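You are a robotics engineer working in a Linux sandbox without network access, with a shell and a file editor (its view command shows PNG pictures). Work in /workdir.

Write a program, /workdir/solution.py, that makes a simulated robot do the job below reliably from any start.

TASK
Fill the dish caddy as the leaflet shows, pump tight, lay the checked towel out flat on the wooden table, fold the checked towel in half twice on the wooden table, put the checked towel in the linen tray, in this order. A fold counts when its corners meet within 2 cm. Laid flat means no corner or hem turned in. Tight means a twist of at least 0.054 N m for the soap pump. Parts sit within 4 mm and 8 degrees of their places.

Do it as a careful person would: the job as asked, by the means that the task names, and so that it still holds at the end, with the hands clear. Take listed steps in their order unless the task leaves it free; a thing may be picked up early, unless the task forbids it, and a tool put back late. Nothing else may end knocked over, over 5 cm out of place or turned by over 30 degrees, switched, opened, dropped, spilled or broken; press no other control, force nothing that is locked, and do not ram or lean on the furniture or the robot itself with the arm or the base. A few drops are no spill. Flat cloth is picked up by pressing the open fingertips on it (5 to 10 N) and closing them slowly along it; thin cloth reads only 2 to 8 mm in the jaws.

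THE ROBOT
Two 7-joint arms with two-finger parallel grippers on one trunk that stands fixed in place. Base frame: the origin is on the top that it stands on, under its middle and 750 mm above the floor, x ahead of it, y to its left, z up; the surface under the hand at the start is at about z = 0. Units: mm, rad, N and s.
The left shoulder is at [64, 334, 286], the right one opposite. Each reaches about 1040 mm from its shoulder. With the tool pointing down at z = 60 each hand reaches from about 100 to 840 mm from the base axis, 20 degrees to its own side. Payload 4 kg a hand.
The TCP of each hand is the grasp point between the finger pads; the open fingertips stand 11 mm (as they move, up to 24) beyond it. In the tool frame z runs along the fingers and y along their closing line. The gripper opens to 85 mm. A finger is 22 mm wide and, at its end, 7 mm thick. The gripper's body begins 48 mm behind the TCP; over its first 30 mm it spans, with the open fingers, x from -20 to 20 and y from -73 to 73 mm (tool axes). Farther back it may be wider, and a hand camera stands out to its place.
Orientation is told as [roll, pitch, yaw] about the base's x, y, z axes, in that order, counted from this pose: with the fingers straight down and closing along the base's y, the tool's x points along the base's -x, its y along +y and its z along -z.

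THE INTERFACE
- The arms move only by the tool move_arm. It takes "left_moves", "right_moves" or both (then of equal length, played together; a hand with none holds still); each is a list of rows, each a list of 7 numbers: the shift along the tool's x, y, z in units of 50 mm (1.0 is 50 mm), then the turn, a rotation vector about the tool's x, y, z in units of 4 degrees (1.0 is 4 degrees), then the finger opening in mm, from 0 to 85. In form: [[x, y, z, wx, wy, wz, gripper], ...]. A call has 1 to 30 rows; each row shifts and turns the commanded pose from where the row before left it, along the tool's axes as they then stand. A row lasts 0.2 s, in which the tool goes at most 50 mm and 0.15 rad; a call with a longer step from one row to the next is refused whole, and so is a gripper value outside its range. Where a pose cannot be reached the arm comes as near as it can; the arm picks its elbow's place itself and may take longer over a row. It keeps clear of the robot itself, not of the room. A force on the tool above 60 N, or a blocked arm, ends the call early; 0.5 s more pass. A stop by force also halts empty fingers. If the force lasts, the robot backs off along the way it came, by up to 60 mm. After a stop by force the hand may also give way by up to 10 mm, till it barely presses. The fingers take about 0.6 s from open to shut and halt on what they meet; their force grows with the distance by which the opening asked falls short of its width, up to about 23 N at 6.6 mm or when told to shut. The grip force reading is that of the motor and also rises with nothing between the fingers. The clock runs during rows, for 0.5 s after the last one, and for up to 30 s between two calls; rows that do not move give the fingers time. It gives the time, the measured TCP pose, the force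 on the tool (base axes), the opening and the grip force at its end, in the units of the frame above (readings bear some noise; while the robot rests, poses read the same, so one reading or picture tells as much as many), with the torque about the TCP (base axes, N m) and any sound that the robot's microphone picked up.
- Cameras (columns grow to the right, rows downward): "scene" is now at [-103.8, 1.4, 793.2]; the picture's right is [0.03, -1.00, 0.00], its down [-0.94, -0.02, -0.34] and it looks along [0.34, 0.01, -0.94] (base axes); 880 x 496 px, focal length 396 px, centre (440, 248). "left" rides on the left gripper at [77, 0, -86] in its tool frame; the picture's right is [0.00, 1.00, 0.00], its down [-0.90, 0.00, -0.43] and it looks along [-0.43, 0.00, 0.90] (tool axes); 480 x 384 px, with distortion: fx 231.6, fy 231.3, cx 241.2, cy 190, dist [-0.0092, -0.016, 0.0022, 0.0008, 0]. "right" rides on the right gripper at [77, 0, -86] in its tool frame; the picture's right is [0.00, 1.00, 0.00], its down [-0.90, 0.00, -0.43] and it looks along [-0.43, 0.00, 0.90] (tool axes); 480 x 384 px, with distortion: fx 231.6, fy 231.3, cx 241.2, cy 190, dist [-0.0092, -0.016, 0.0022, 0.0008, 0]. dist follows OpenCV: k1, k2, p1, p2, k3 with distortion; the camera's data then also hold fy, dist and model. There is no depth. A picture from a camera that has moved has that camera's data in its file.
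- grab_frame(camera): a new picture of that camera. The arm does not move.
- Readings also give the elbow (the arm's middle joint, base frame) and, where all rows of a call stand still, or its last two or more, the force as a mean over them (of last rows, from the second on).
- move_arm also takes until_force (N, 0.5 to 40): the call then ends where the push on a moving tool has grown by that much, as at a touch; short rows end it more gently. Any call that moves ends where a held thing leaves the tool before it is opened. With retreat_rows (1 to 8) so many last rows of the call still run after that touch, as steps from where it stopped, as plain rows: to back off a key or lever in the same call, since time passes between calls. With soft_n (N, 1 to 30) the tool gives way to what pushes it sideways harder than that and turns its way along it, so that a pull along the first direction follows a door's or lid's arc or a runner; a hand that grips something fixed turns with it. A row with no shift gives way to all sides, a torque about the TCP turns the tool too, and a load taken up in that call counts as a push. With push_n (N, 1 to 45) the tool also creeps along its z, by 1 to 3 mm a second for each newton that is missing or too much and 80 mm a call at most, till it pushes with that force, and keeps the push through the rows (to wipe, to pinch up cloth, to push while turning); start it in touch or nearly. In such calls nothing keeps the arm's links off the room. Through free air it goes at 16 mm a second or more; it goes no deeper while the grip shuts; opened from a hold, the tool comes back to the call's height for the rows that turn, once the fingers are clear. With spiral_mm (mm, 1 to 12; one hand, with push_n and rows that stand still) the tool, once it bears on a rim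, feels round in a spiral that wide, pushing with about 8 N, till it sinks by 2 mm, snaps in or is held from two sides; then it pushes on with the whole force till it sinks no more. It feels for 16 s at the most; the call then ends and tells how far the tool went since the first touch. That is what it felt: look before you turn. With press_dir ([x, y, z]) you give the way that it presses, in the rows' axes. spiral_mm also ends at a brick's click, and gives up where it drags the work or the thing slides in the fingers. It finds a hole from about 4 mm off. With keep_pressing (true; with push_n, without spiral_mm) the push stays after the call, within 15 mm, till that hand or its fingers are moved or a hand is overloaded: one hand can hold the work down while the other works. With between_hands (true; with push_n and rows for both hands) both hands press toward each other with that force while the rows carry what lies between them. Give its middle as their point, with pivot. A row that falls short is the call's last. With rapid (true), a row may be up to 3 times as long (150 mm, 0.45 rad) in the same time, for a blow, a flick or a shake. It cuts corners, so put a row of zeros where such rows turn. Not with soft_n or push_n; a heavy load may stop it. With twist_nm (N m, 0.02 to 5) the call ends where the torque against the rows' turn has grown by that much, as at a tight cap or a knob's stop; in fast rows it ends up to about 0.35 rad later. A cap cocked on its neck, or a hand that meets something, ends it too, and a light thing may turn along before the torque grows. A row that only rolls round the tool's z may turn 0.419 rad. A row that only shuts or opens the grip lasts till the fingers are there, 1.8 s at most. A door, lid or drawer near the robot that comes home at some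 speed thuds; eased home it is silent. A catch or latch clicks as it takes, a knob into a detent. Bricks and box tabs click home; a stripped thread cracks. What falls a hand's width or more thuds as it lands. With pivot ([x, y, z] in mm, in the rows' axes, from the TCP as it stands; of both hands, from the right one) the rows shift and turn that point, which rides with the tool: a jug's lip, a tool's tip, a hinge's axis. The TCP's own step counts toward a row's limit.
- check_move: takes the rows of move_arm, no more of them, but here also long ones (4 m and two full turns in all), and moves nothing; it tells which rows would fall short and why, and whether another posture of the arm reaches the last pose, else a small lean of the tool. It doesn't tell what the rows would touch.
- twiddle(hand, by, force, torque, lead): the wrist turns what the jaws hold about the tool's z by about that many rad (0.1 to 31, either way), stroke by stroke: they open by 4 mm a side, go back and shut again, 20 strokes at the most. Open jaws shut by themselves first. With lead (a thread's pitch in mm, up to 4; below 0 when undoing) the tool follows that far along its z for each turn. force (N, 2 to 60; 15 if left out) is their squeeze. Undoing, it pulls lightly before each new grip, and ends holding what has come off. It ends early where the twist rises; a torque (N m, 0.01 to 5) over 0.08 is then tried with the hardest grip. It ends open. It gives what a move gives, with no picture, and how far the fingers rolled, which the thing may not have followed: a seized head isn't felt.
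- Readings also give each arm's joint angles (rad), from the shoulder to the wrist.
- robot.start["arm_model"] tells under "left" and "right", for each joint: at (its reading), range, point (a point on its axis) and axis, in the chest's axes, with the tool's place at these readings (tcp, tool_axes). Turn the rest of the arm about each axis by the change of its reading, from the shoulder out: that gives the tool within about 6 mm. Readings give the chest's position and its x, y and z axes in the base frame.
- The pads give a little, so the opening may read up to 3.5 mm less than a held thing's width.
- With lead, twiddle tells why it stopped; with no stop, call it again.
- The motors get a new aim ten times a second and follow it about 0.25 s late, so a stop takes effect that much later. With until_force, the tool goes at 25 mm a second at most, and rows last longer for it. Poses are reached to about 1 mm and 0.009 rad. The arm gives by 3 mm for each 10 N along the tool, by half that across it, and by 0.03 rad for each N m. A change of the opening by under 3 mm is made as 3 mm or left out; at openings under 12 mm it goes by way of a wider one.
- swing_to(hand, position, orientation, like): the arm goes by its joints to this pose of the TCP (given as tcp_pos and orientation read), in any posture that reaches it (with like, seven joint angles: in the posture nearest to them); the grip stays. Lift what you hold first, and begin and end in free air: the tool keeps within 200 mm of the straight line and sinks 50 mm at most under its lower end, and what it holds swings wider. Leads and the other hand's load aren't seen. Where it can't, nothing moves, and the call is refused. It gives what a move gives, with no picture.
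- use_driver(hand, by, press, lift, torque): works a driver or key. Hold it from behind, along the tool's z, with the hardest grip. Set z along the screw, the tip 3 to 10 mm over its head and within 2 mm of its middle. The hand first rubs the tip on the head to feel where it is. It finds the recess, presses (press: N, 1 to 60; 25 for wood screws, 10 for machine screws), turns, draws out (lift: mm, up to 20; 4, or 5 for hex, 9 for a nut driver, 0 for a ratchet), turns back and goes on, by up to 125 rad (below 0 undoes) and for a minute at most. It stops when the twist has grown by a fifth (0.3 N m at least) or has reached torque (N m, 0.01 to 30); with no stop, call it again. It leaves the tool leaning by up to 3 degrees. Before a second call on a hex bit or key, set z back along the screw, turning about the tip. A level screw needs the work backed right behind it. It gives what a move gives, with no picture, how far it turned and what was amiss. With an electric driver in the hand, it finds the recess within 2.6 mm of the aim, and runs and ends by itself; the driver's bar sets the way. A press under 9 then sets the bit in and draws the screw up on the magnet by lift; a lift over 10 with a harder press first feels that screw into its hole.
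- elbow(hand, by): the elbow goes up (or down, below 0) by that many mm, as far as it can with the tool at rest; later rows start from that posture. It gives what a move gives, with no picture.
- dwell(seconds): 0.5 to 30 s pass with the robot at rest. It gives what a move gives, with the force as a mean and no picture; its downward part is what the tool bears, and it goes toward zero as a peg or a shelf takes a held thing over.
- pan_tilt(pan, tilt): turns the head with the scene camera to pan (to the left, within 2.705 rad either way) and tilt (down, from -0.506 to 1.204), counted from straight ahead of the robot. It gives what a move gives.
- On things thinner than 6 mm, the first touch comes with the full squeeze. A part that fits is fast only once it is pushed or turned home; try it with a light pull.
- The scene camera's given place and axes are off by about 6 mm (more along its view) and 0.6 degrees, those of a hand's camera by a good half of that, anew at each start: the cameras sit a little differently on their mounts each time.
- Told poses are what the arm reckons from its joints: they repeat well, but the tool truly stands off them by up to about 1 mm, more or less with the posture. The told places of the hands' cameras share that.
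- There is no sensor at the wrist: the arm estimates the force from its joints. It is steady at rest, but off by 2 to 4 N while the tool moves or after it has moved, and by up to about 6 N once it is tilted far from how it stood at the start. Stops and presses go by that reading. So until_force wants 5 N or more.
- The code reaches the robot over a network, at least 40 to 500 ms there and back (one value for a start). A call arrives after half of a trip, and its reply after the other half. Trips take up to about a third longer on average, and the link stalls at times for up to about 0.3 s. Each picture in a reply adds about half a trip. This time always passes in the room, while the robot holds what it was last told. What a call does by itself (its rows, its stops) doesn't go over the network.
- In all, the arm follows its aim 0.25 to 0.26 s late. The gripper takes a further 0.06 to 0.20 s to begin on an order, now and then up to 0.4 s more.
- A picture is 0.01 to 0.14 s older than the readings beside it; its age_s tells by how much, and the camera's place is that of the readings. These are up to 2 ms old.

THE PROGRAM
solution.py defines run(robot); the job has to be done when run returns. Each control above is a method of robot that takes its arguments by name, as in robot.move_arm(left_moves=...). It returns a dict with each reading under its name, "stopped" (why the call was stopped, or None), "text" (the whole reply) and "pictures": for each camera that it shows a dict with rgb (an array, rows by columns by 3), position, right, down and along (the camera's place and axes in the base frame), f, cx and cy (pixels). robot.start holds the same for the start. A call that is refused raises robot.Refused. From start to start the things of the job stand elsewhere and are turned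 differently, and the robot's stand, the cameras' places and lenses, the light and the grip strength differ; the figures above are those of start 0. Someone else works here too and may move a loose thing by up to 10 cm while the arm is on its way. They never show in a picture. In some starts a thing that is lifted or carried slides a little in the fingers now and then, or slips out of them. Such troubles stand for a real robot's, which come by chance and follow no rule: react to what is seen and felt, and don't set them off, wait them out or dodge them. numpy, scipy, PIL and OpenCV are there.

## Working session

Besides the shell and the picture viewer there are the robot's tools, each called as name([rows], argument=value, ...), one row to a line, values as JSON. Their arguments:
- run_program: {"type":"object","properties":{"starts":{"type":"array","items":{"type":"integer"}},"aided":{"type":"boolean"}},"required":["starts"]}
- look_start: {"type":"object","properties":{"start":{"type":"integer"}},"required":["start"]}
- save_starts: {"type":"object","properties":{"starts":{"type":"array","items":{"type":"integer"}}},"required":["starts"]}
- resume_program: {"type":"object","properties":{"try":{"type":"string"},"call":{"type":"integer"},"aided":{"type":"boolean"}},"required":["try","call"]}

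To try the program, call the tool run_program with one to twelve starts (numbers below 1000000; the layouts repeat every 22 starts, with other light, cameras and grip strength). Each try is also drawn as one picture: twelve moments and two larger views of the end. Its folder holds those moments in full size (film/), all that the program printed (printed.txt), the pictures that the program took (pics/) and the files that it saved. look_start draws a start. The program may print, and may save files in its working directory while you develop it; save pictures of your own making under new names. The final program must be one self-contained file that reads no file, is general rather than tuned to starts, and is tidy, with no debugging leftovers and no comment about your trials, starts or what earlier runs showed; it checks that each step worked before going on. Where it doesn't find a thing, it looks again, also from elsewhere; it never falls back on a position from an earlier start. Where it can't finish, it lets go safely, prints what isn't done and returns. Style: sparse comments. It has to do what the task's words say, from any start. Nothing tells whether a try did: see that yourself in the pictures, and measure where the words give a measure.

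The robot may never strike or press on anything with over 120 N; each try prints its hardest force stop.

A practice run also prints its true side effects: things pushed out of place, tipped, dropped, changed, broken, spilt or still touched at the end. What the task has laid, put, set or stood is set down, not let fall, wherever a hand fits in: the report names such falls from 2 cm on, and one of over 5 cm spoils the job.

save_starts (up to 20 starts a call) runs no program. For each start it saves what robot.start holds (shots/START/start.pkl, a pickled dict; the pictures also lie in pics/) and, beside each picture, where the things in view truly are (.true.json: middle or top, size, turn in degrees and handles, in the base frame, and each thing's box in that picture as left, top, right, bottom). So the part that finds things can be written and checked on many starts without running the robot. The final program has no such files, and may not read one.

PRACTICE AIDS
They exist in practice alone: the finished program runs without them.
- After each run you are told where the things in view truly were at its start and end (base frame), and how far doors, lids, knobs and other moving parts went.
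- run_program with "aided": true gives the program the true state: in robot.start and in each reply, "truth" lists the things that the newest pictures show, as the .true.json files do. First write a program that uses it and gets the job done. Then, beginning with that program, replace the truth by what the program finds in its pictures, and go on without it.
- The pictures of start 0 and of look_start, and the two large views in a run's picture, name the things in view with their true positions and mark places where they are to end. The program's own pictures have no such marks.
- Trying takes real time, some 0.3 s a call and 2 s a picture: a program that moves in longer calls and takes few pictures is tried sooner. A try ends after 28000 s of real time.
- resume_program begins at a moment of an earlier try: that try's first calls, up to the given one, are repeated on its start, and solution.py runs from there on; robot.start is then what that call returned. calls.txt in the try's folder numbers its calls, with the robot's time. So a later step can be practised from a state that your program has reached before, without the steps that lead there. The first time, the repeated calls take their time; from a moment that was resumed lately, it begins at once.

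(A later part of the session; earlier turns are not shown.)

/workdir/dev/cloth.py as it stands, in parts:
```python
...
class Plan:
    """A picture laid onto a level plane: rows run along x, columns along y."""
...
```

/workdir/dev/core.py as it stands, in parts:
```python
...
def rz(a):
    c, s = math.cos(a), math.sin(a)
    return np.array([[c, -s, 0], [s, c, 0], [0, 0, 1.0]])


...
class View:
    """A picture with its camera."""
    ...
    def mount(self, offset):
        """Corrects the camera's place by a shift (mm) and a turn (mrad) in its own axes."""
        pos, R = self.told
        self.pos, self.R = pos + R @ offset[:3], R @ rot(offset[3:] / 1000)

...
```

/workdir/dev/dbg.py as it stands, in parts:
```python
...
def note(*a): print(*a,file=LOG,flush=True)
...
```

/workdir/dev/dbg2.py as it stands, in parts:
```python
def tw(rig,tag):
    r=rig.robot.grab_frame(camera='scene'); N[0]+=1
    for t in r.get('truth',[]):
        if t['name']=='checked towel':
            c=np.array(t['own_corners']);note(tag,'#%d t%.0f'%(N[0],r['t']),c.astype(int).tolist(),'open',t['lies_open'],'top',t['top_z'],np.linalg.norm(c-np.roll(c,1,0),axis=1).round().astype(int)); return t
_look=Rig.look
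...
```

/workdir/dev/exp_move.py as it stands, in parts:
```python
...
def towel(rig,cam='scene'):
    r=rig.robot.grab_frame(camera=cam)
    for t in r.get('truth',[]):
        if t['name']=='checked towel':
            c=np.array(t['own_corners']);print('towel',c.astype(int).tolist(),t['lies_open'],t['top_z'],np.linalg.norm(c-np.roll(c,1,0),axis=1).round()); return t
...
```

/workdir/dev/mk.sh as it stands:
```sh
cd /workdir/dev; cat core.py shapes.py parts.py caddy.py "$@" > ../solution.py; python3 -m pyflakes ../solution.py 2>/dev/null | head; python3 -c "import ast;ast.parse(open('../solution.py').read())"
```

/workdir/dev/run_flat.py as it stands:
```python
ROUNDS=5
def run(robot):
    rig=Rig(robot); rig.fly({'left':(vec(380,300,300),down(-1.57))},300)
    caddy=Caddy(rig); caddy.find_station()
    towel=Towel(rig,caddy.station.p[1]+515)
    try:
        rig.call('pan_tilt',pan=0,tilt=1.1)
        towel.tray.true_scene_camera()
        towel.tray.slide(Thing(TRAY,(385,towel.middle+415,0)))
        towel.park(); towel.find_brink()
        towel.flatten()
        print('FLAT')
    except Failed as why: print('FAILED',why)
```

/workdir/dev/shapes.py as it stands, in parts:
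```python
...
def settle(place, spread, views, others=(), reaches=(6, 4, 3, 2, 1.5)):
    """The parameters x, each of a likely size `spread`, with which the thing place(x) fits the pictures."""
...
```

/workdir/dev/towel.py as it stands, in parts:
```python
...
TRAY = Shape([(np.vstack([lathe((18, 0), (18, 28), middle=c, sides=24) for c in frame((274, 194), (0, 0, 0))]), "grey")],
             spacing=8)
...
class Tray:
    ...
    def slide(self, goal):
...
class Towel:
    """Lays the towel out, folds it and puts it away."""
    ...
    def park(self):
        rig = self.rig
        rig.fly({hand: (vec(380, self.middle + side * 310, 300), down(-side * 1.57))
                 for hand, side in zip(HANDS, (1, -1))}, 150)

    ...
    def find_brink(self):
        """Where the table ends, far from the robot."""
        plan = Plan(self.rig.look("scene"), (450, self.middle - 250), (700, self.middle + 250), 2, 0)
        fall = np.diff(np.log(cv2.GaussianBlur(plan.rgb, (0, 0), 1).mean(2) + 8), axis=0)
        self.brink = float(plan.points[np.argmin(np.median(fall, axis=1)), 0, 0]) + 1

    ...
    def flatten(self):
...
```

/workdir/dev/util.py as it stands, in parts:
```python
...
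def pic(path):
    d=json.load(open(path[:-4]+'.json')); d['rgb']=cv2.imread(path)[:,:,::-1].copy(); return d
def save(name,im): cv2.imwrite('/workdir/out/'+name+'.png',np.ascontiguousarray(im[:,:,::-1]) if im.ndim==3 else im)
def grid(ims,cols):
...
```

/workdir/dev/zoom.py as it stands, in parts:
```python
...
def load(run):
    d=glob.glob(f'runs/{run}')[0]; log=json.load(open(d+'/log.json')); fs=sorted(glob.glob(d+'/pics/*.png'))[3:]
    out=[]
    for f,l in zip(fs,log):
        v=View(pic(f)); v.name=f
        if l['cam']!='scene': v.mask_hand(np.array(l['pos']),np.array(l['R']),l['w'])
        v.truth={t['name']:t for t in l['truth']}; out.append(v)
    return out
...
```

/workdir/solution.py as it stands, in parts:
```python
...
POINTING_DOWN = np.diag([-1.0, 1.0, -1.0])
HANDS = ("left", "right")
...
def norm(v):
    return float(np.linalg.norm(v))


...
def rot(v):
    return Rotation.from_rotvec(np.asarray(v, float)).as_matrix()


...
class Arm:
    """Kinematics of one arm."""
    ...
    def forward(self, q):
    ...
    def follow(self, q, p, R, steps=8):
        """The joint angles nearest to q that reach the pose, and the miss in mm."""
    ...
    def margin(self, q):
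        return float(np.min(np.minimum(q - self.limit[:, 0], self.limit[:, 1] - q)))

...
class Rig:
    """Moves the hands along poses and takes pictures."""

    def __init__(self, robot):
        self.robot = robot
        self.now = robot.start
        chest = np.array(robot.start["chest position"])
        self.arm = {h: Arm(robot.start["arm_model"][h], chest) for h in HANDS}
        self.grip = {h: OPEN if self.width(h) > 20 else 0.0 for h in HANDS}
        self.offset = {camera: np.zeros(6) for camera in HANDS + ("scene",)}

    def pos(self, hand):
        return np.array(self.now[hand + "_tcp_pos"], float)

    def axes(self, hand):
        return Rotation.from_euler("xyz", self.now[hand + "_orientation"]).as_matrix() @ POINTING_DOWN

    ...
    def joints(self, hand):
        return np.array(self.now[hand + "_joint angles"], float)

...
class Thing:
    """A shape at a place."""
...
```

run_program(starts=[0,3,7,11,19,21], aided=true)

```text
start 0: the program crashed; ended at 32 s after 19 calls; force stops 0; side effects: none; picture: runs/031_start0/film.png
truly, at the start (base frame, mm): drip cup middle [484.0, -642.0, 23.0], turned -109.0 degrees; palm brush middle [516.0, -540.0, 41.0], turned -167.0 degrees; dish sponge middle [353.0, -680.0, 32.0], turned -57.0 degrees; soap flask middle [346.0, -587.0, 57.0], turned 87.0 degrees; soap pump middle [433.0, -488.0, 20.0], turned -148.0 degrees; checked towel middle [363.0, -236.0, 21.0], its own corners [[432.0, -297.0, 1.0], [440.0, -201.0, 21.0], [220.0, -204.0, 1.0], [291.0, -288.0, 1.0]], 20% lying open; wooden table top [165.0, -230.0, 0.0], turned -90.0 degrees; towel tray top [382.0, 102.0, 4.0], turned 89.0 degrees; linen tray middle [382.0, 102.0, 14.0], turned 89.0 degrees; caddy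 board middle [365.0, -560.0, 35.0], turned 90.0 degrees; dish caddy middle [260.0, -560.0, 22.0], turned 90.0 degrees
truly, at the end (base frame, mm): drip cup middle [484.0, -642.0, 23.0], turned -109.0 degrees; palm brush middle [516.0, -540.0, 41.0], turned -167.0 degrees; dish sponge middle [353.0, -680.0, 32.0], turned -57.0 degrees; soap flask middle [346.0, -587.0, 57.0], turned 87.0 degrees; soap pump middle [433.0, -488.0, 20.0], turned -148.0 degrees; checked towel middle [363.0, -236.0, 21.0], its own corners [[432.0, -297.0, 1.0], [440.0, -201.0, 21.0], [220.0, -204.0, 1.0], [291.0, -288.0, 1.0]], 20% lying open; wooden table top [165.0, -230.0, 0.0], turned -90.0 degrees; towel tray top [382.0, 102.0, 4.0], turned 89.0 degrees; dish caddy middle [260.0, -560.0, 22.0], turned 90.0 degrees; caddy board middle [365.0, -560.0, 35.0], turned 90.0 degrees; caddy leaflet middle [35.0, -664.0, 133.0], turned 89.0 degrees; linen tray middle [382.0, 102.0, 14.0], turned 89.0 degrees
Traceback (most recent call last):
  File "solution.py", line 1630, in run
    caddy=Caddy(rig); caddy.find_station()
                      ~~~~~~~~~~~~~~~~~~^^
  File "solution.py", line 1572, in g
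    r=f(self,*a,**k); show(self,a,k,r); return r
                      ~~~~^^^^^^^^^^^^
  File "solution.py", line 1591, in <lambda>
    spy(Caddy,'find_station',lambda s,a,k,r:note('station',T(s.station),s.rig.offset['right']))
                                            ~~~~^^^^^^^^^^^^^^^^^^^^^^^^^^^^^^^^^^^^^^^^^^^^^^
  File "solution.py", line 1577, in note
    def note(*a): print(*a,file=LOG,flush=True)
                  ~~~~~^^^^^^^^^^^^^^^^^^^^^^^^
TypeError: print() got an unexpected keyword argument 'file'

start 3: the program crashed; ended at 27 s after 18 calls; force stops 0; side effects: none; picture: runs/031_start3/film.png
truly, at the start (base frame, mm): drip cup middle [534.0, -581.0, 21.0], turned 169.0 degrees; palm brush middle [490.0, -471.0, 41.0], turned 161.0 degrees; dish sponge middle [383.0, -666.0, 34.0], turned -89.0 degrees; soap flask middle [347.0, -552.0, 57.0], turned -79.0 degrees; soap pump middle [364.0, -459.0, 20.0], turned -35.0 degrees; checked towel middle [300.0, -263.0, 20.0], its own corners [[348.0, -368.0, 1.0], [397.0, -266.0, 5.0], [168.0, -212.0, 1.0], [266.0, -254.0, 15.0]], 23% lying open; wooden table top [165.0, -230.0, 0.0], turned -90.0 degrees; towel tray top [306.0, 130.0, 4.0], turned 64.0 degrees; caddy leaflet middle [38.0, -662.0, 133.0], turned 101.0 degrees; dish caddy middle [260.0, -560.0, 22.0], turned 90.0 degrees; caddy board middle [365.0, -560.0, 35.0], turned 90.0 degrees; linen tray middle [306.0, 130.0, 14.0], turned 64.0 degrees
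truly, at the end (base frame, mm): drip cup middle [534.0, -581.0, 21.0], turned 169.0 degrees; palm brush middle [490.0, -471.0, 41.0], turned 161.0 degrees; dish sponge middle [383.0, -666.0, 34.0], turned -89.0 degrees; soap flask middle [347.0, -552.0, 57.0], turned -79.0 degrees; soap pump middle [364.0, -459.0, 20.0], turned -35.0 degrees; checked towel middle [300.0, -263.0, 20.0], its own corners [[348.0, -368.0, 1.0], [397.0, -266.0, 5.0], [168.0, -212.0, 1.0], [266.0, -254.0, 15.0]], 23% lying open; wooden table top [165.0, -230.0, 0.0], turned -90.0 degrees; towel tray top [306.0, 130.0, 4.0], turned 64.0 degrees; dish caddy middle [260.0, -560.0, 22.0], turned 90.0 degrees; caddy board middle [365.0, -560.0, 35.0], turned 90.0 degrees; caddy leaflet middle [38.0, -662.0, 133.0], turned 101.0 degrees; linen tray middle [306.0, 130.0, 14.0], turned 64.0 degrees
Traceback (most recent call last):
  File "solution.py", line 1630, in run
    caddy=Caddy(rig); caddy.find_station()
                      ~~~~~~~~~~~~~~~~~~^^
  File "solution.py", line 1572, in g
    r=f(self,*a,**k); show(self,a,k,r); return r
                      ~~~~^^^^^^^^^^^^
  File "solution.py", line 1591, in <lambda>
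    spy(Caddy,'find_station',lambda s,a,k,r:note('station',T(s.station),s.rig.offset['right']))
                                            ~~~~^^^^^^^^^^^^^^^^^^^^^^^^^^^^^^^^^^^^^^^^^^^^^^
  File "solution.py", line 1577, in note
    def note(*a): print(*a,file=LOG,flush=True)
                  ~~~~~^^^^^^^^^^^^^^^^^^^^^^^^
TypeError: print() got an unexpected keyword argument 'file'

start 7: the program crashed; ended at 31 s after 18 calls; force stops 0; side effects: none; picture: runs/031_start7/film.png
truly, at the start (base frame, mm): drip cup middle [481.0, -604.0, 23.0], turned 128.0 degrees; palm brush middle [471.0, -479.0, 41.0], turned 126.0 degrees; dish sponge middle [387.0, -635.0, 34.0], turned 90.0 degrees; soap flask middle [395.0, -549.0, 57.0], turned 123.0 degrees; soap pump middle [361.0, -460.0, 28.0], turned 107.0 degrees; checked towel middle [275.0, -228.0, 19.0], its own corners [[319.0, -322.0, 1.0], [369.0, -229.0, 22.0], [141.0, -181.0, 1.0], [156.0, -148.0, 20.0]], 22% lying open; wooden table top [165.0, -230.0, 0.0], turned -90.0 degrees; towel tray top [317.0, 117.0, 4.0], turned 115.0 degrees; caddy board middle [365.0, -560.0, 35.0], turned 90.0 degrees; dish caddy middle [260.0, -560.0, 22.0], turned 90.0 degrees; linen tray middle [317.0, 117.0, 14.0], turned 115.0 degrees
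truly, at the end (base frame, mm): drip cup middle [481.0, -604.0, 23.0], turned 128.0 degrees; palm brush middle [471.0, -479.0, 41.0], turned 126.0 degrees; dish sponge middle [387.0, -635.0, 34.0], turned 90.0 degrees; soap flask middle [395.0, -549.0, 57.0], turned 123.0 degrees; soap pump middle [361.0, -460.0, 28.0], turned 107.0 degrees; checked towel middle [275.0, -228.0, 19.0], its own corners [[319.0, -322.0, 1.0], [369.0, -229.0, 22.0], [141.0, -181.0, 1.0], [156.0, -148.0, 20.0]], 22% lying open; wooden table top [165.0, -230.0, 0.0], turned -90.0 degrees; towel tray top [317.0, 117.0, 4.0], turned 115.0 degrees; dish caddy middle [260.0, -560.0, 22.0], turned 90.0 degrees; caddy board middle [365.0, -560.0, 35.0], turned 90.0 degrees; caddy leaflet middle [0.0, -622.0, 133.0], turned 79.0 degrees; linen tray middle [317.0, 117.0, 14.0], turned 115.0 degrees
Traceback (most recent call last):
  File "solution.py", line 1630, in run
    caddy=Caddy(rig); caddy.find_station()
                      ~~~~~~~~~~~~~~~~~~^^
  File "solution.py", line 1572, in g
    r=f(self,*a,**k); show(self,a,k,r); return r
                      ~~~~^^^^^^^^^^^^
  File "solution.py", line 1591, in <lambda>
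    spy(Caddy,'find_station',lambda s,a,k,r:note('station',T(s.station),s.rig.offset['right']))
                                            ~~~~^^^^^^^^^^^^^^^^^^^^^^^^^^^^^^^^^^^^^^^^^^^^^^
  File "solution.py", line 1577, in note
    def note(*a): print(*a,file=LOG,flush=True)
                  ~~~~~^^^^^^^^^^^^^^^^^^^^^^^^
TypeError: print() got an unexpected keyword argument 'file'

start 11: the program crashed; ended at 30 s after 18 calls; force stops 0; side effects: none; picture: runs/031_start11/film.png
truly, at the start (base frame, mm): drip cup middle [479.0, -603.0, 23.0], turned 180.0 degrees; palm brush middle [345.0, -615.0, 41.0], turned -147.0 degrees; dish sponge middle [404.0, -515.0, 34.0], turned -14.0 degrees; soap flask middle [511.0, -534.0, 57.0], turned 172.0 degrees; soap pump middle [377.0, -395.0, 14.0], turned -90.0 degrees; checked towel middle [279.0, -154.0, 19.0], its own corners [[296.0, -255.0, 1.0], [351.0, -168.0, 1.0], [151.0, -86.0, 1.0], [312.0, -149.0, 51.0]], 22% lying open; wooden table top [165.0, -180.0, 0.0], turned -90.0 degrees; towel tray top [301.0, 183.0, 4.0], turned 98.0 degrees; caddy board middle [365.0, -510.0, 35.0], turned 90.0 degrees; dish caddy middle [260.0, -510.0, 22.0], turned 90.0 degrees; linen tray middle [301.0, 183.0, 14.0], turned 98.0 degrees; caddy leaflet middle [51.0, -620.0, 133.0], turned 91.0 degrees
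truly, at the end (base frame, mm): drip cup middle [479.0, -603.0, 23.0], turned 180.0 degrees; palm brush middle [345.0, -615.0, 41.0], turned -147.0 degrees; dish sponge middle [404.0, -515.0, 34.0], turned -14.0 degrees; soap flask middle [511.0, -534.0, 57.0], turned 172.0 degrees; soap pump middle [377.0, -395.0, 14.0], turned -90.0 degrees; checked towel middle [279.0, -154.0, 19.0], its own corners [[296.0, -255.0, 1.0], [351.0, -168.0, 1.0], [151.0, -86.0, 1.0], [312.0, -149.0, 51.0]], 22% lying open; wooden table top [165.0, -180.0, 0.0], turned -90.0 degrees; towel tray top [301.0, 183.0, 4.0], turned 98.0 degrees; dish caddy middle [260.0, -510.0, 22.0], turned 90.0 degrees; caddy board middle [365.0, -510.0, 35.0], turned 90.0 degrees; caddy leaflet middle [51.0, -620.0, 133.0], turned 91.0 degrees; linen tray middle [301.0, 183.0, 14.0], turned 98.0 degrees
Traceback (most recent call last):
  File "solution.py", line 1630, in run
    caddy=Caddy(rig); caddy.find_station()
                      ~~~~~~~~~~~~~~~~~~^^
  File "solution.py", line 1572, in g
    r=f(self,*a,**k); show(self,a,k,r); return r
                      ~~~~^^^^^^^^^^^^
  File "solution.py", line 1591, in <lambda>
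    spy(Caddy,'find_station',lambda s,a,k,r:note('station',T(s.station),s.rig.offset['right']))
                                            ~~~~^^^^^^^^^^^^^^^^^^^^^^^^^^^^^^^^^^^^^^^^^^^^^^
  File "solution.py", line 1577, in note
    def note(*a): print(*a,file=LOG,flush=True)
                  ~~~~~^^^^^^^^^^^^^^^^^^^^^^^^
TypeError: print() got an unexpected keyword argument 'file'

start 19: the program crashed; ended at 29 s after 19 calls; force stops 0; side effects: none; picture: runs/031_start19/film.png
truly, at the start (base frame, mm): drip cup middle [522.0, -608.0, 23.0], turned -4.0 degrees; palm brush middle [443.0, -554.0, 41.0], turned -73.0 degrees; dish sponge middle [421.0, -676.0, 33.0], turned 145.0 degrees; soap flask middle [435.0, -387.0, 23.0], turned 18.0 degrees; soap pump middle [360.0, -456.0, 12.0], turned 174.0 degrees; checked towel middle [243.0, -218.0, 19.0], its own corners [[282.0, -324.0, 1.0], [339.0, -228.0, 6.0], [109.0, -164.0, 1.0], [119.0, -182.0, 2.0]], 24% lying open; wooden table top [165.0, -230.0, 0.0], turned -90.0 degrees; towel tray top [370.0, 95.0, 4.0], turned 81.0 degrees; caddy board middle [365.0, -560.0, 35.0], turned 90.0 degrees; dish caddy middle [260.0, -560.0, 22.0], turned 90.0 degrees; linen tray middle [370.0, 95.0, 14.0], turned 81.0 degrees; caddy leaflet middle [77.0, -668.0, 133.0], turned 86.0 degrees
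truly, at the end (base frame, mm): drip cup middle [522.0, -608.0, 23.0], turned -4.0 degrees; palm brush middle [443.0, -554.0, 41.0], turned -73.0 degrees; dish sponge middle [421.0, -676.0, 33.0], turned 145.0 degrees; soap flask middle [435.0, -387.0, 23.0], turned 18.0 degrees; soap pump middle [360.0, -456.0, 12.0], turned 174.0 degrees; checked towel middle [243.0, -218.0, 19.0], its own corners [[282.0, -324.0, 1.0], [339.0, -228.0, 6.0], [109.0, -164.0, 1.0], [119.0, -182.0, 2.0]], 24% lying open; wooden table top [165.0, -230.0, 0.0], turned -90.0 degrees; towel tray top [370.0, 95.0, 4.0], turned 81.0 degrees; dish caddy middle [260.0, -560.0, 22.0], turned 90.0 degrees; caddy board middle [365.0, -560.0, 35.0], turned 90.0 degrees; caddy leaflet middle [77.0, -668.0, 133.0], turned 86.0 degrees; linen tray middle [370.0, 95.0, 14.0], turned 81.0 degrees
Traceback (most recent call last):
  File "solution.py", line 1630, in run
    caddy=Caddy(rig); caddy.find_station()
                      ~~~~~~~~~~~~~~~~~~^^
  File "solution.py", line 1572, in g
    r=f(self,*a,**k); show(self,a,k,r); return r
                      ~~~~^^^^^^^^^^^^
  File "solution.py", line 1591, in <lambda>
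    spy(Caddy,'find_station',lambda s,a,k,r:note('station',T(s.station),s.rig.offset['right']))
                                            ~~~~^^^^^^^^^^^^^^^^^^^^^^^^^^^^^^^^^^^^^^^^^^^^^^
  File "solution.py", line 1577, in note
    def note(*a): print(*a,file=LOG,flush=True)
                  ~~~~~^^^^^^^^^^^^^^^^^^^^^^^^
TypeError: print() got an unexpected keyword argument 'file'

start 21: the program crashed; ended at 31 s after 18 calls; force stops 0; side effects: none; picture: runs/031_start21/film.png
truly, at the start (base frame, mm): drip cup middle [497.0, -633.0, 23.0], turned 174.0 degrees; palm brush middle [517.0, -540.0, 41.0], turned -125.0 degrees; dish sponge middle [383.0, -712.0, 14.0], turned 96.0 degrees; soap flask middle [365.0, -545.0, 57.0], turned 155.0 degrees; soap pump middle [506.0, -460.0, 18.0], turned 61.0 degrees; checked towel middle [370.0, -204.0, 19.0], its own corners [[418.0, -291.0, 1.0], [470.0, -203.0, 16.0], [243.0, -159.0, 1.0], [325.0, -187.0, 23.0]], 23% lying open; wooden table top [165.0, -230.0, 0.0], turned -90.0 degrees; towel tray top [308.0, 145.0, 4.0], turned 73.0 degrees; caddy board middle [365.0, -560.0, 35.0], turned 90.0 degrees; dish caddy middle [260.0, -560.0, 22.0], turned 90.0 degrees; linen tray middle [308.0, 145.0, 14.0], turned 73.0 degrees
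truly, at the end (base frame, mm): drip cup middle [497.0, -633.0, 23.0], turned 174.0 degrees; palm brush middle [517.0, -540.0, 41.0], turned -125.0 degrees; soap flask middle [365.0, -545.0, 57.0], turned 155.0 degrees; soap pump middle [506.0, -460.0, 18.0], turned 61.0 degrees; checked towel middle [370.0, -204.0, 19.0], its own corners [[418.0, -291.0, 1.0], [470.0, -203.0, 16.0], [243.0, -159.0, 1.0], [325.0, -187.0, 23.0]], 23% lying open; wooden table top [165.0, -230.0, 0.0], turned -90.0 degrees; towel tray top [308.0, 145.0, 4.0], turned 73.0 degrees; dish caddy middle [260.0, -560.0, 22.0], turned 90.0 degrees; caddy board middle [365.0, -560.0, 35.0], turned 90.0 degrees; caddy leaflet middle [62.0, -686.0, 133.0], turned 88.0 degrees; linen tray middle [308.0, 145.0, 14.0], turned 73.0 degrees
Traceback (most recent call last):
  File "solution.py", line 1630, in run
    caddy=Caddy(rig); caddy.find_station()
                      ~~~~~~~~~~~~~~~~~~^^
  File "solution.py", line 1572, in g
    r=f(self,*a,**k); show(self,a,k,r); return r
                      ~~~~^^^^^^^^^^^^
  File "solution.py", line 1591, in <lambda>
    spy(Caddy,'find_station',lambda s,a,k,r:note('station',T(s.station),s.rig.offset['right']))
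                                            ~~~~^^^^^^^^^^^^^^^^^^^^^^^^^^^^^^^^^^^^^^^^^^^^^^
  File "solution.py", line 1577, in note
    def note(*a): print(*a,file=LOG,flush=True)
                  ~~~~~^^^^^^^^^^^^^^^^^^^^^^^^
TypeError: print() got an unexpected keyword argument 'file'
```

```bash
cd /workdir; for d in runs/031*; do echo == $d; cat $d/log.txt | cut -c1-260; done
```

```text
== runs/031_start0
== runs/031_start11
== runs/031_start19
== runs/031_start21
== runs/031_start3
== runs/031_start7
```

```bash
cd /workdir; sed -i "s/^def note(\*a): print(\*a,file=LOG,flush=True)/def note(*a): LOG.write(' '.join(map(str,a))+'\\\\n'); LOG.flush()/" dev/dbg.py; sed -i '/^_print=print/d' dev/dbg2.py; grep -n "def note" dev/dbg.py
cat > dev/mock.py <<'E'
from util import *
import math,os
os.chdir('/workdir/out')
exec(open('/workdir/solution.py').read())
class Mock:
    class Refused(Exception): pass
    def __init__(s,pics,start=0):
        s.start=pickle.load(open(f'/workdir/shots/{start}/start.pkl','rb')); s.now=dict(s.start); s.pics=pics; s.i=0
        s.arm={h:Arm(s.start['arm_model'][h],np.array(s.start['chest position'])) for h in HANDS}
        s.now['stopped']=None; s.now['text']=''
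    def reply(s): s.now=dict(s.now); return s.now
    def grab_frame(s,camera):
        r=dict(s.now); r['pictures']={camera:pic('/workdir/'+s.pics[min(s.i,len(s.pics)-1)])}; s.i+=1; return r
    def put(s,h,p,R,q):
        s.now[h+'_tcp_pos']=p.round(1).tolist(); s.now[h+'_orientation']=Rotation.from_matrix(R@POINTING_DOWN).as_euler('xyz').tolist(); s.now[h+'_joint angles']=q.tolist()
        s.now[h+'_elbow']=s.arm[h].forward(q)[2][3].tolist()
    def move_arm(s,**k):
        s.now=dict(s.now)
        for h in HANDS:
            if h+'_moves' in k:
                p=np.array(s.now[h+'_tcp_pos']);R=Rotation.from_euler('xyz',s.now[h+'_orientation']).as_matrix()@POINTING_DOWN;q=np.array(s.now[h+'_joint angles']);w=9
                for r in k[h+'_moves']:
                    assert norm(r[:3])<=1.001 and norm(r[3:6])*math.radians(4)<=.1501 and 0<=r[6]<=85,r
                    p=p+R@np.array(r[:3])*50;R=R@rot(np.array(r[3:6])*math.radians(4)); q,miss=s.arm[h].follow(q,p,R); w=min(w,s.arm[h].margin(q),9 if miss<3 else -1)
                if w<-.02: note('   tight',h,p,round(w,2),q)
                s.put(h,p,R,q); s.now[h+'_width']=max(r[6],2.3)
        s.now['t']+=.5+.2*len(k.get('left_moves') or k['right_moves']); return s.now
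    def swing_to(s,hand,position,orientation,like):
        note('   swing',hand); s.put(hand,np.array(position),Rotation.from_euler('xyz',orientation).as_matrix()@POINTING_DOWN,np.array(like)); return s.reply()
    def elbow(s,hand,by): return s.reply()
    def pan_tilt(s,**k): return s.reply()
    def dwell(s,**k): return s.reply()
E
cat > dev/t20.py <<'E'
from mock import *
exec(open('/workdir/dev/mock.py').read().split("os.chdir")[0])
import mock
mock.ROUNDS=1
for f in ['shots/19/pics/000_scene.png','runs/010_start9/pics/013_scene.png','runs/012_start9/pics/047_scene.png','runs/010_start9/pics/061_scene.png','runs/013_start9/pics/078_scene.png']:
    rig=Rig(Mock([f])); t=Towel(rig,-45); t.park(); t.find_brink()
    try: t.flatten()
    except Failed as e: pass
rig=Rig(Mock(['shots/0/pics/000_scene.png'])); t=Towel(rig,-45); mock.TRIES=1
for f in (t.tray.true_scene_camera,lambda:t.tray.slide(Thing(TRAY,(385,370,0)))):
    try: f()
    except Failed as e: note(e)
E
sh dev/mk.sh cloth.py towel.py dbg.py dbg2.py run_flat.py; cd dev; python3 t20.py; cat ../out/log.txt
```

```text
11:def note(*a): LOG.write(' '.join(map(str,a))+'\n'); LOG.flush()
brink 587.0
see #5 t8 area 0.28 []
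>> draw out
pinch #11 r[ 319.6 -337. ] y101 w2.3/0.0
brink 581.0
see #21 t8 area 0.26 []
>> draw out
pinch #27 r[ 265.1 -140.5] y-57 w2.3/0.0
brink 583.0
see #38 t8 area 0.69 [([300, 75], 0.92)]
>> part hem
pinch #44 l[336.   66.3] y111 w2.3/0.3 r[ 456.1 -256.9] y-70 w2.3/0.0
see #49 t29 area 0.69 [([300, 75], 0.92)]
see #51 t30 area 0.69 [([300, 75], 0.92)]
see #53 t31 area 0.69 [([300, 75], 0.92)]
see #55 t32 area 0.69 [([300, 75], 0.92)]
see #57 t33 area 0.69 [([300, 75], 0.92)]
brink 595.0
see #66 t8 area 0.44 [([364, -223], 0.89), ([571, 158], 0.71)]
>> corner tip
pinch #72 l[562.1 129.2] y65 w2.3/0.3 r[ 399.9 -223.7] y235 w2.3/0.0
see #77 t29 area 0.44 [([364, -223], 0.89), ([571, 158], 0.71)]
see #79 t30 area 0.44 [([364, -223], 0.89), ([571, 158], 0.71)]
see #81 t31 area 0.44 [([364, -223], 0.89), ([571, 158], 0.71)]
see #83 t32 area 0.44 [([364, -223], 0.89), ([571, 158], 0.71)]
see #85 t32 area 0.44 [([364, -223], 0.89), ([571, 158], 0.71)]
brink 581.0
see #94 t8 area 0.53 [([237, -170], 0.74)]
>> ends
pinch #100 l[533.3 143.6] y45 w2.3/0.3 r[ 261.3 -150.3] y228 w2.3/0.0
see #105 t30 area 0.53 [([237, -170], 0.74)]
tray #111 [370.9  95.4  -0. ] 88.4 s0.48
scene [ 0.6  2.5 -8.5  2.8  1.3  1.2] right [0. 0. 0. 0. 0. 0.]
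tray #119 [371.1  95.4  -0. ] 88.4 s0.75
the linen tray could not be moved
```

```bash
cd /workdir/dev; cat > t21.py <<'E'
from mock import *
out=[]
for s in range(0,40,2):
    t={x['name']:x for x in json.load(open(f'/workdir/shots/{s}/pics/000_scene.true.json'))['things']}['linen tray']
    v=View(pic(f'/workdir/shots/{s}/pics/000_scene.png'))
    true=Thing(TRAY,(*t['centre'][:2],0),rz(math.radians(t['yaw']-90)))
    def place(x): v.mount(x); return true
    sc=settle(place, (6, 6, 8, 10, 10, 10), [v], reaches=(12, 9, 6, 4, 3, 2, 1.5)).score
    plan = Plan(v, (450, -295), (700, 205), 2, 0)
    fall = np.diff(np.log(cv2.GaussianBlur(plan.rgb, (0, 0), 1).mean(2) + 8), axis=0)
    fl = np.diff(cv2.GaussianBlur(plan.rgb, (0, 0), 1).mean(2), axis=0)
    out.append((s,round(sc,2),plan.points[np.argmin(np.median(fall, axis=1)), 0, 0]+1,plan.points[np.argmin(np.median(fl, axis=1)), 0, 0]+1))
sys.stdout.write(str([tuple(map(float,o)) for o in out]))
E
python3 t21.py
```

```text
[(0.0, 0.76, 573.0, 573.0), (2.0, 0.72, 573.0, 573.0), (4.0, 0.78, 575.0, 573.0), (6.0, 0.8, 575.0, 573.0), (8.0, 0.79, 575.0, 573.0), (10.0, 0.76, 577.0, 575.0), (12.0, 0.8, 577.0, 575.0), (14.0, 0.67, 573.0, 573.0), (16.0, 0.81, 575.0, 573.0), (18.0, 0.82, 575.0, 573.0), (20.0, 0.75, 579.0, 577.0), (22.0, 0.76, 573.0, 573.0), (24.0, 0.75, 575.0, 573.0), (26.0, 0.78, 575.0, 573.0), (28.0, 0.78, 571.0, 571.0), (30.0, 0.77, 573.0, 571.0), (32.0, 0.76, 575.0, 573.0), (34.0, 0.79, 575.0, 575.0), (36.0, 0.69, 575.0, 573.0), (38.0, 0.81, 575.0, 575.0)]
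```

```bash
cd /workdir; python3 - <<'E'
s=open('dev/towel.py').read()
s=s.replace("fall = np.diff(np.log(cv2.GaussianBlur(plan.rgb, (0, 0), 1).mean(2) + 8), axis=0)","fall = np.diff(cv2.GaussianBlur(plan.rgb, (0, 0), 1).mean(2), axis=0)")
s=s.replace("axis=1)), 0, 0]) + 1","axis=1)), 0, 0]) - 6")
open('dev/towel.py','w').write(s)
E
sh dev/mk.sh cloth.py towel.py dbg.py dbg2.py run_flat.py
```

```text
(no output)
```

run_program(starts=[0,3,11,19], aided=true)

```text
start 0: the program crashed; ended at 85 s after 47 calls; force stops 0; side effects: towel tray was pushed out of place; picture: runs/032_start0/film.png
truly, at the start (base frame, mm): drip cup middle [484.0, -642.0, 23.0], turned -109.0 degrees; palm brush middle [516.0, -540.0, 41.0], turned -167.0 degrees; dish sponge middle [353.0, -680.0, 32.0], turned -57.0 degrees; soap flask middle [346.0, -587.0, 57.0], turned 87.0 degrees; soap pump middle [433.0, -488.0, 20.0], turned -148.0 degrees; checked towel middle [363.0, -236.0, 21.0], its own corners [[432.0, -297.0, 1.0], [440.0, -201.0, 21.0], [220.0, -204.0, 1.0], [291.0, -288.0, 1.0]], 20% lying open; wooden table top [165.0, -230.0, 0.0], turned -90.0 degrees; towel tray top [382.0, 102.0, 4.0], turned 89.0 degrees; linen tray middle [382.0, 102.0, 14.0], turned 89.0 degrees; caddy board middle [365.0, -560.0, 35.0], turned 90.0 degrees; dish caddy middle [260.0, -560.0, 22.0], turned 90.0 degrees
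truly, at the end (base frame, mm): drip cup middle [484.0, -642.0, 23.0], turned -109.0 degrees; palm brush middle [516.0, -540.0, 41.0], turned -167.0 degrees; dish sponge middle [353.0, -680.0, 32.0], turned -57.0 degrees; soap flask middle [346.0, -587.0, 57.0], turned 87.0 degrees; soap pump middle [433.0, -488.0, 20.0], turned -148.0 degrees; checked towel middle [363.0, -236.0, 21.0], its own corners [[432.0, -297.0, 1.0], [440.0, -201.0, 21.0], [220.0, -204.0, 1.0], [291.0, -288.0, 1.0]], 20% lying open; wooden table top [165.0, -230.0, 0.0], turned -90.0 degrees; towel tray top [382.0, 371.0, 4.0], turned 90.0 degrees; linen tray middle [382.0, 371.0, 14.0], turned 90.0 degrees; caddy board middle [365.0, -560.0, 35.0], turned 90.0 degrees; dish caddy middle [260.0, -560.0, 22.0], turned 90.0 degrees
Traceback (most recent call last):
  File "solution.py", line 1636, in run
    towel.flatten()
    ~~~~~~~~~~~~~^^
  File "solution.py", line 1539, in flatten
    cloth = self.see()
  File "solution.py", line 1572, in g
    r=f(self,*a,**k); show(self,a,k,r); return r
                      ~~~~^^^^^^^^^^^^
  File "solution.py", line 1618, in _see
    note('see #%d t%.0f'%(N[0],s.rig.last['t']),'area %.2f'%(r.area/LENGTH/BREADTH),[(c.point[:2].round().astype(int).tolist(),round(c.score,2)) for c in r.corners],
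                               ~~~~~~~~~~^^^^^
KeyError: 't'

start 3: the program crashed; ended at 81 s after 46 calls; force stops 0; side effects: towel tray was pushed out of place; picture: runs/032_start3/film.png
truly, at the start (base frame, mm): drip cup middle [534.0, -581.0, 21.0], turned 169.0 degrees; palm brush middle [490.0, -471.0, 41.0], turned 161.0 degrees; dish sponge middle [383.0, -666.0, 34.0], turned -89.0 degrees; soap flask middle [347.0, -552.0, 57.0], turned -79.0 degrees; soap pump middle [364.0, -459.0, 20.0], turned -35.0 degrees; checked towel middle [300.0, -263.0, 20.0], its own corners [[348.0, -368.0, 1.0], [397.0, -266.0, 5.0], [168.0, -212.0, 1.0], [266.0, -254.0, 15.0]], 23% lying open; wooden table top [165.0, -230.0, 0.0], turned -90.0 degrees; towel tray top [306.0, 130.0, 4.0], turned 64.0 degrees; caddy leaflet middle [38.0, -662.0, 133.0], turned 101.0 degrees; dish caddy middle [260.0, -560.0, 22.0], turned 90.0 degrees; caddy board middle [365.0, -560.0, 35.0], turned 90.0 degrees; linen tray middle [306.0, 130.0, 14.0], turned 64.0 degrees
truly, at the end (base frame, mm): drip cup middle [534.0, -581.0, 21.0], turned 169.0 degrees; palm brush middle [490.0, -471.0, 41.0], turned 161.0 degrees; dish sponge middle [383.0, -666.0, 34.0], turned -89.0 degrees; soap flask middle [347.0, -552.0, 57.0], turned -79.0 degrees; soap pump middle [364.0, -459.0, 20.0], turned -35.0 degrees; checked towel middle [300.0, -263.0, 20.0], its own corners [[348.0, -368.0, 1.0], [397.0, -266.0, 5.0], [168.0, -212.0, 1.0], [266.0, -254.0, 15.0]], 23% lying open; wooden table top [165.0, -230.0, 0.0], turned -90.0 degrees; towel tray top [387.0, 369.0, 4.0], turned 90.0 degrees; linen tray middle [387.0, 369.0, 14.0], turned 90.0 degrees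; caddy board middle [365.0, -560.0, 35.0], turned 90.0 degrees; dish caddy middle [260.0, -560.0, 22.0], turned 90.0 degrees
Traceback (most recent call last):
  File "solution.py", line 1636, in run
    towel.flatten()
    ~~~~~~~~~~~~~^^
  File "solution.py", line 1539, in flatten
    cloth = self.see()
  File "solution.py", line 1572, in g
    r=f(self,*a,**k); show(self,a,k,r); return r
                      ~~~~^^^^^^^^^^^^
  File "solution.py", line 1618, in _see
    note('see #%d t%.0f'%(N[0],s.rig.last['t']),'area %.2f'%(r.area/LENGTH/BREADTH),[(c.point[:2].round().astype(int).tolist(),round(c.score,2)) for c in r.corners],
                               ~~~~~~~~~~^^^^^
KeyError: 't'

start 11: the program crashed; ended at 83 s after 46 calls; force stops 0; side effects: towel tray was pushed out of place; picture: runs/032_start11/film.png
truly, at the start (base frame, mm): drip cup middle [479.0, -603.0, 23.0], turned 180.0 degrees; palm brush middle [345.0, -615.0, 41.0], turned -147.0 degrees; dish sponge middle [404.0, -515.0, 34.0], turned -14.0 degrees; soap flask middle [511.0, -534.0, 57.0], turned 172.0 degrees; soap pump middle [377.0, -395.0, 14.0], turned -90.0 degrees; checked towel middle [279.0, -154.0, 19.0], its own corners [[296.0, -255.0, 1.0], [351.0, -168.0, 1.0], [151.0, -86.0, 1.0], [312.0, -149.0, 51.0]], 22% lying open; wooden table top [165.0, -180.0, 0.0], turned -90.0 degrees; towel tray top [301.0, 183.0, 4.0], turned 98.0 degrees; caddy board middle [365.0, -510.0, 35.0], turned 90.0 degrees; dish caddy middle [260.0, -510.0, 22.0], turned 90.0 degrees; linen tray middle [301.0, 183.0, 14.0], turned 98.0 degrees; caddy leaflet middle [51.0, -620.0, 133.0], turned 91.0 degrees
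truly, at the end (base frame, mm): drip cup middle [479.0, -603.0, 23.0], turned 180.0 degrees; palm brush middle [345.0, -615.0, 41.0], turned -147.0 degrees; dish sponge middle [404.0, -515.0, 34.0], turned -14.0 degrees; soap flask middle [511.0, -534.0, 57.0], turned 172.0 degrees; soap pump middle [377.0, -395.0, 14.0], turned -90.0 degrees; checked towel middle [279.0, -154.0, 19.0], its own corners [[296.0, -255.0, 1.0], [351.0, -168.0, 1.0], [151.0, -86.0, 1.0], [312.0, -149.0, 51.0]], 22% lying open; wooden table top [165.0, -180.0, 0.0], turned -90.0 degrees; towel tray top [385.0, 421.0, 4.0], turned 90.0 degrees; linen tray middle [385.0, 421.0, 14.0], turned 90.0 degrees; caddy board middle [365.0, -510.0, 35.0], turned 90.0 degrees; dish caddy middle [260.0, -510.0, 22.0], turned 90.0 degrees
Traceback (most recent call last):
  File "solution.py", line 1636, in run
    towel.flatten()
    ~~~~~~~~~~~~~^^
  File "solution.py", line 1539, in flatten
    cloth = self.see()
  File "solution.py", line 1572, in g
    r=f(self,*a,**k); show(self,a,k,r); return r
                      ~~~~^^^^^^^^^^^^
  File "solution.py", line 1618, in _see
    note('see #%d t%.0f'%(N[0],s.rig.last['t']),'area %.2f'%(r.area/LENGTH/BREADTH),[(c.point[:2].round().astype(int).tolist(),round(c.score,2)) for c in r.corners],
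                               ~~~~~~~~~~^^^^^
KeyError: 't'

start 19: the program crashed; ended at 81 s after 48 calls; force stops 0; side effects: towel tray was pushed out of place; picture: runs/032_start19/film.png
truly, at the start (base frame, mm): drip cup middle [522.0, -608.0, 23.0], turned -4.0 degrees; palm brush middle [443.0, -554.0, 41.0], turned -73.0 degrees; dish sponge middle [421.0, -676.0, 33.0], turned 145.0 degrees; soap flask middle [435.0, -387.0, 23.0], turned 18.0 degrees; soap pump middle [360.0, -456.0, 12.0], turned 174.0 degrees; checked towel middle [243.0, -218.0, 19.0], its own corners [[282.0, -324.0, 1.0], [339.0, -228.0, 6.0], [109.0, -164.0, 1.0], [119.0, -182.0, 2.0]], 24% lying open; wooden table top [165.0, -230.0, 0.0], turned -90.0 degrees; towel tray top [370.0, 95.0, 4.0], turned 81.0 degrees; caddy board middle [365.0, -560.0, 35.0], turned 90.0 degrees; dish caddy middle [260.0, -560.0, 22.0], turned 90.0 degrees; linen tray middle [370.0, 95.0, 14.0], turned 81.0 degrees; caddy leaflet middle [77.0, -668.0, 133.0], turned 86.0 degrees
truly, at the end (base frame, mm): drip cup middle [522.0, -608.0, 23.0], turned -4.0 degrees; palm brush middle [443.0, -554.0, 41.0], turned -73.0 degrees; dish sponge middle [421.0, -676.0, 33.0], turned 145.0 degrees; soap flask middle [435.0, -387.0, 23.0], turned 18.0 degrees; soap pump middle [360.0, -456.0, 12.0], turned 174.0 degrees; checked towel middle [243.0, -218.0, 19.0], its own corners [[282.0, -324.0, 1.0], [339.0, -228.0, 6.0], [109.0, -164.0, 1.0], [119.0, -182.0, 2.0]], 24% lying open; wooden table top [165.0, -230.0, 0.0], turned -90.0 degrees; towel tray top [385.0, 372.0, 4.0], turned 90.0 degrees; linen tray middle [385.0, 372.0, 14.0], turned 90.0 degrees; caddy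 board middle [365.0, -560.0, 35.0], turned 90.0 degrees; dish caddy middle [260.0, -560.0, 22.0], turned 90.0 degrees
Traceback (most recent call last):
  File "solution.py", line 1636, in run
    towel.flatten()
    ~~~~~~~~~~~~~^^
  File "solution.py", line 1539, in flatten
    cloth = self.see()
  File "solution.py", line 1572, in g
    r=f(self,*a,**k); show(self,a,k,r); return r
                      ~~~~^^^^^^^^^^^^
  File "solution.py", line 1618, in _see
    note('see #%d t%.0f'%(N[0],s.rig.last['t']),'area %.2f'%(r.area/LENGTH/BREADTH),[(c.point[:2].round().astype(int).tolist(),round(c.score,2)) for c in r.corners],
                               ~~~~~~~~~~^^^^^
KeyError: 't'
```

```bash
cd /workdir; for d in runs/032*; do echo == $d; cat $d/log.txt | cut -c1-260; done
```

```text
== runs/032_start0
station [ 261.1 -559.6   -0. ] t0 s0.55 [-1.   1.8  0.2  0.2 -2.1  2.7]
tray #24 [371.8  96.7  -0. ] 88.7 s0.49 [382.0, 102.0, 14.0] 89.0
scene [-0.9 -3.4 -2.3  9.4 -2.9 -3. ] right [-1.   1.8  0.2  0.2 -2.1  2.7]
tray #32 [383.4 102.5  -0. ] 88.9 s0.75 [382.0, 102.0, 14.0] 89.0
tray #43 [385.6 371.4   0. ] 90.1 s0.50
brink 566.0
== runs/032_start11
station [ 258.7 -509.4   -0. ] t0 s0.58 [-0.6  0.7 -7.5  1.4  3.3 -8.8]
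tray #23 [313.8 185.5   0. ] 98.1 s0.79
scene [ 0.8  4.2 -3.5 -8.8  1.1 -1.3] right [-0.6  0.7 -7.5  1.4  3.3 -8.8]
tray #31 [300.  183.2  -0. ] 98.0 s0.83
tray #42 [384.5 420.8   0. ] 89.8 s0.47
brink 566.0
== runs/032_start19
station [ 260. -558.   -0.] t0 s0.53 [-0.3 -0.7 -5.4  1.2 -0.7  2.7]
tray #24 [382.  89.   0.] 80.0 s0.64 [370.0, 95.0, 14.0] 81.0
scene [-2.4  2.2  2.4 -7.3 -5.7 -6. ] right [-0.3 -0.7 -5.4  1.2 -0.7  2.7]
tray #33 [369.7  96.7   0. ] 80.7 s0.77 [370.0, 95.0, 14.0] 81.0
tray #44 [386.6 375.1  -0. ] 90.2 s0.50
brink 566.0
== runs/032_start3
station [ 258.4 -560.3   -0. ] t0 s0.48 [-1.2  0.   2.8  9.6 -2.4  3. ]
tray #23 [302.1 133.4  -0. ] 63.7 s0.57
scene [ 1.6 -0.3 -4.3  4.8  6.2 -3.3] right [-1.2  0.   2.8  9.6 -2.4  3. ]
tray #31 [304.4 128.2  -0. ] 63.9 s0.66
tray #42 [384.7 367.4  -0. ] 89.3 s0.47
brink 564.0
```

```bash
cd /workdir; sed -i "s/s.rig.last\['t'\]/s.rig.now['t']/; s/(N\[0\],r\['t'\])/(N[0],rig.now['t'])/" dev/dbg2.py; sed -i "s/r=dict(s.now); r\['pictures'\]/r={}; r['pictures']/" dev/mock.py
python3 - <<'E'
s=open('/workdir/dev/dbg.py').read()
s=s.replace("r=f(self,*a,**k); show(self,a,k,r); return r","r=f(self,*a,**k)\n        try: show(self,a,k,r)\n        except Exception as e: note('spy',name,repr(e))\n        return r")
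open('/workdir/dev/dbg.py','w').write(s)
E
sh dev/mk.sh cloth.py towel.py dbg.py dbg2.py run_flat.py; cd dev; python3 t20.py; grep -c spy ../out/log.txt
```

```text
0
```

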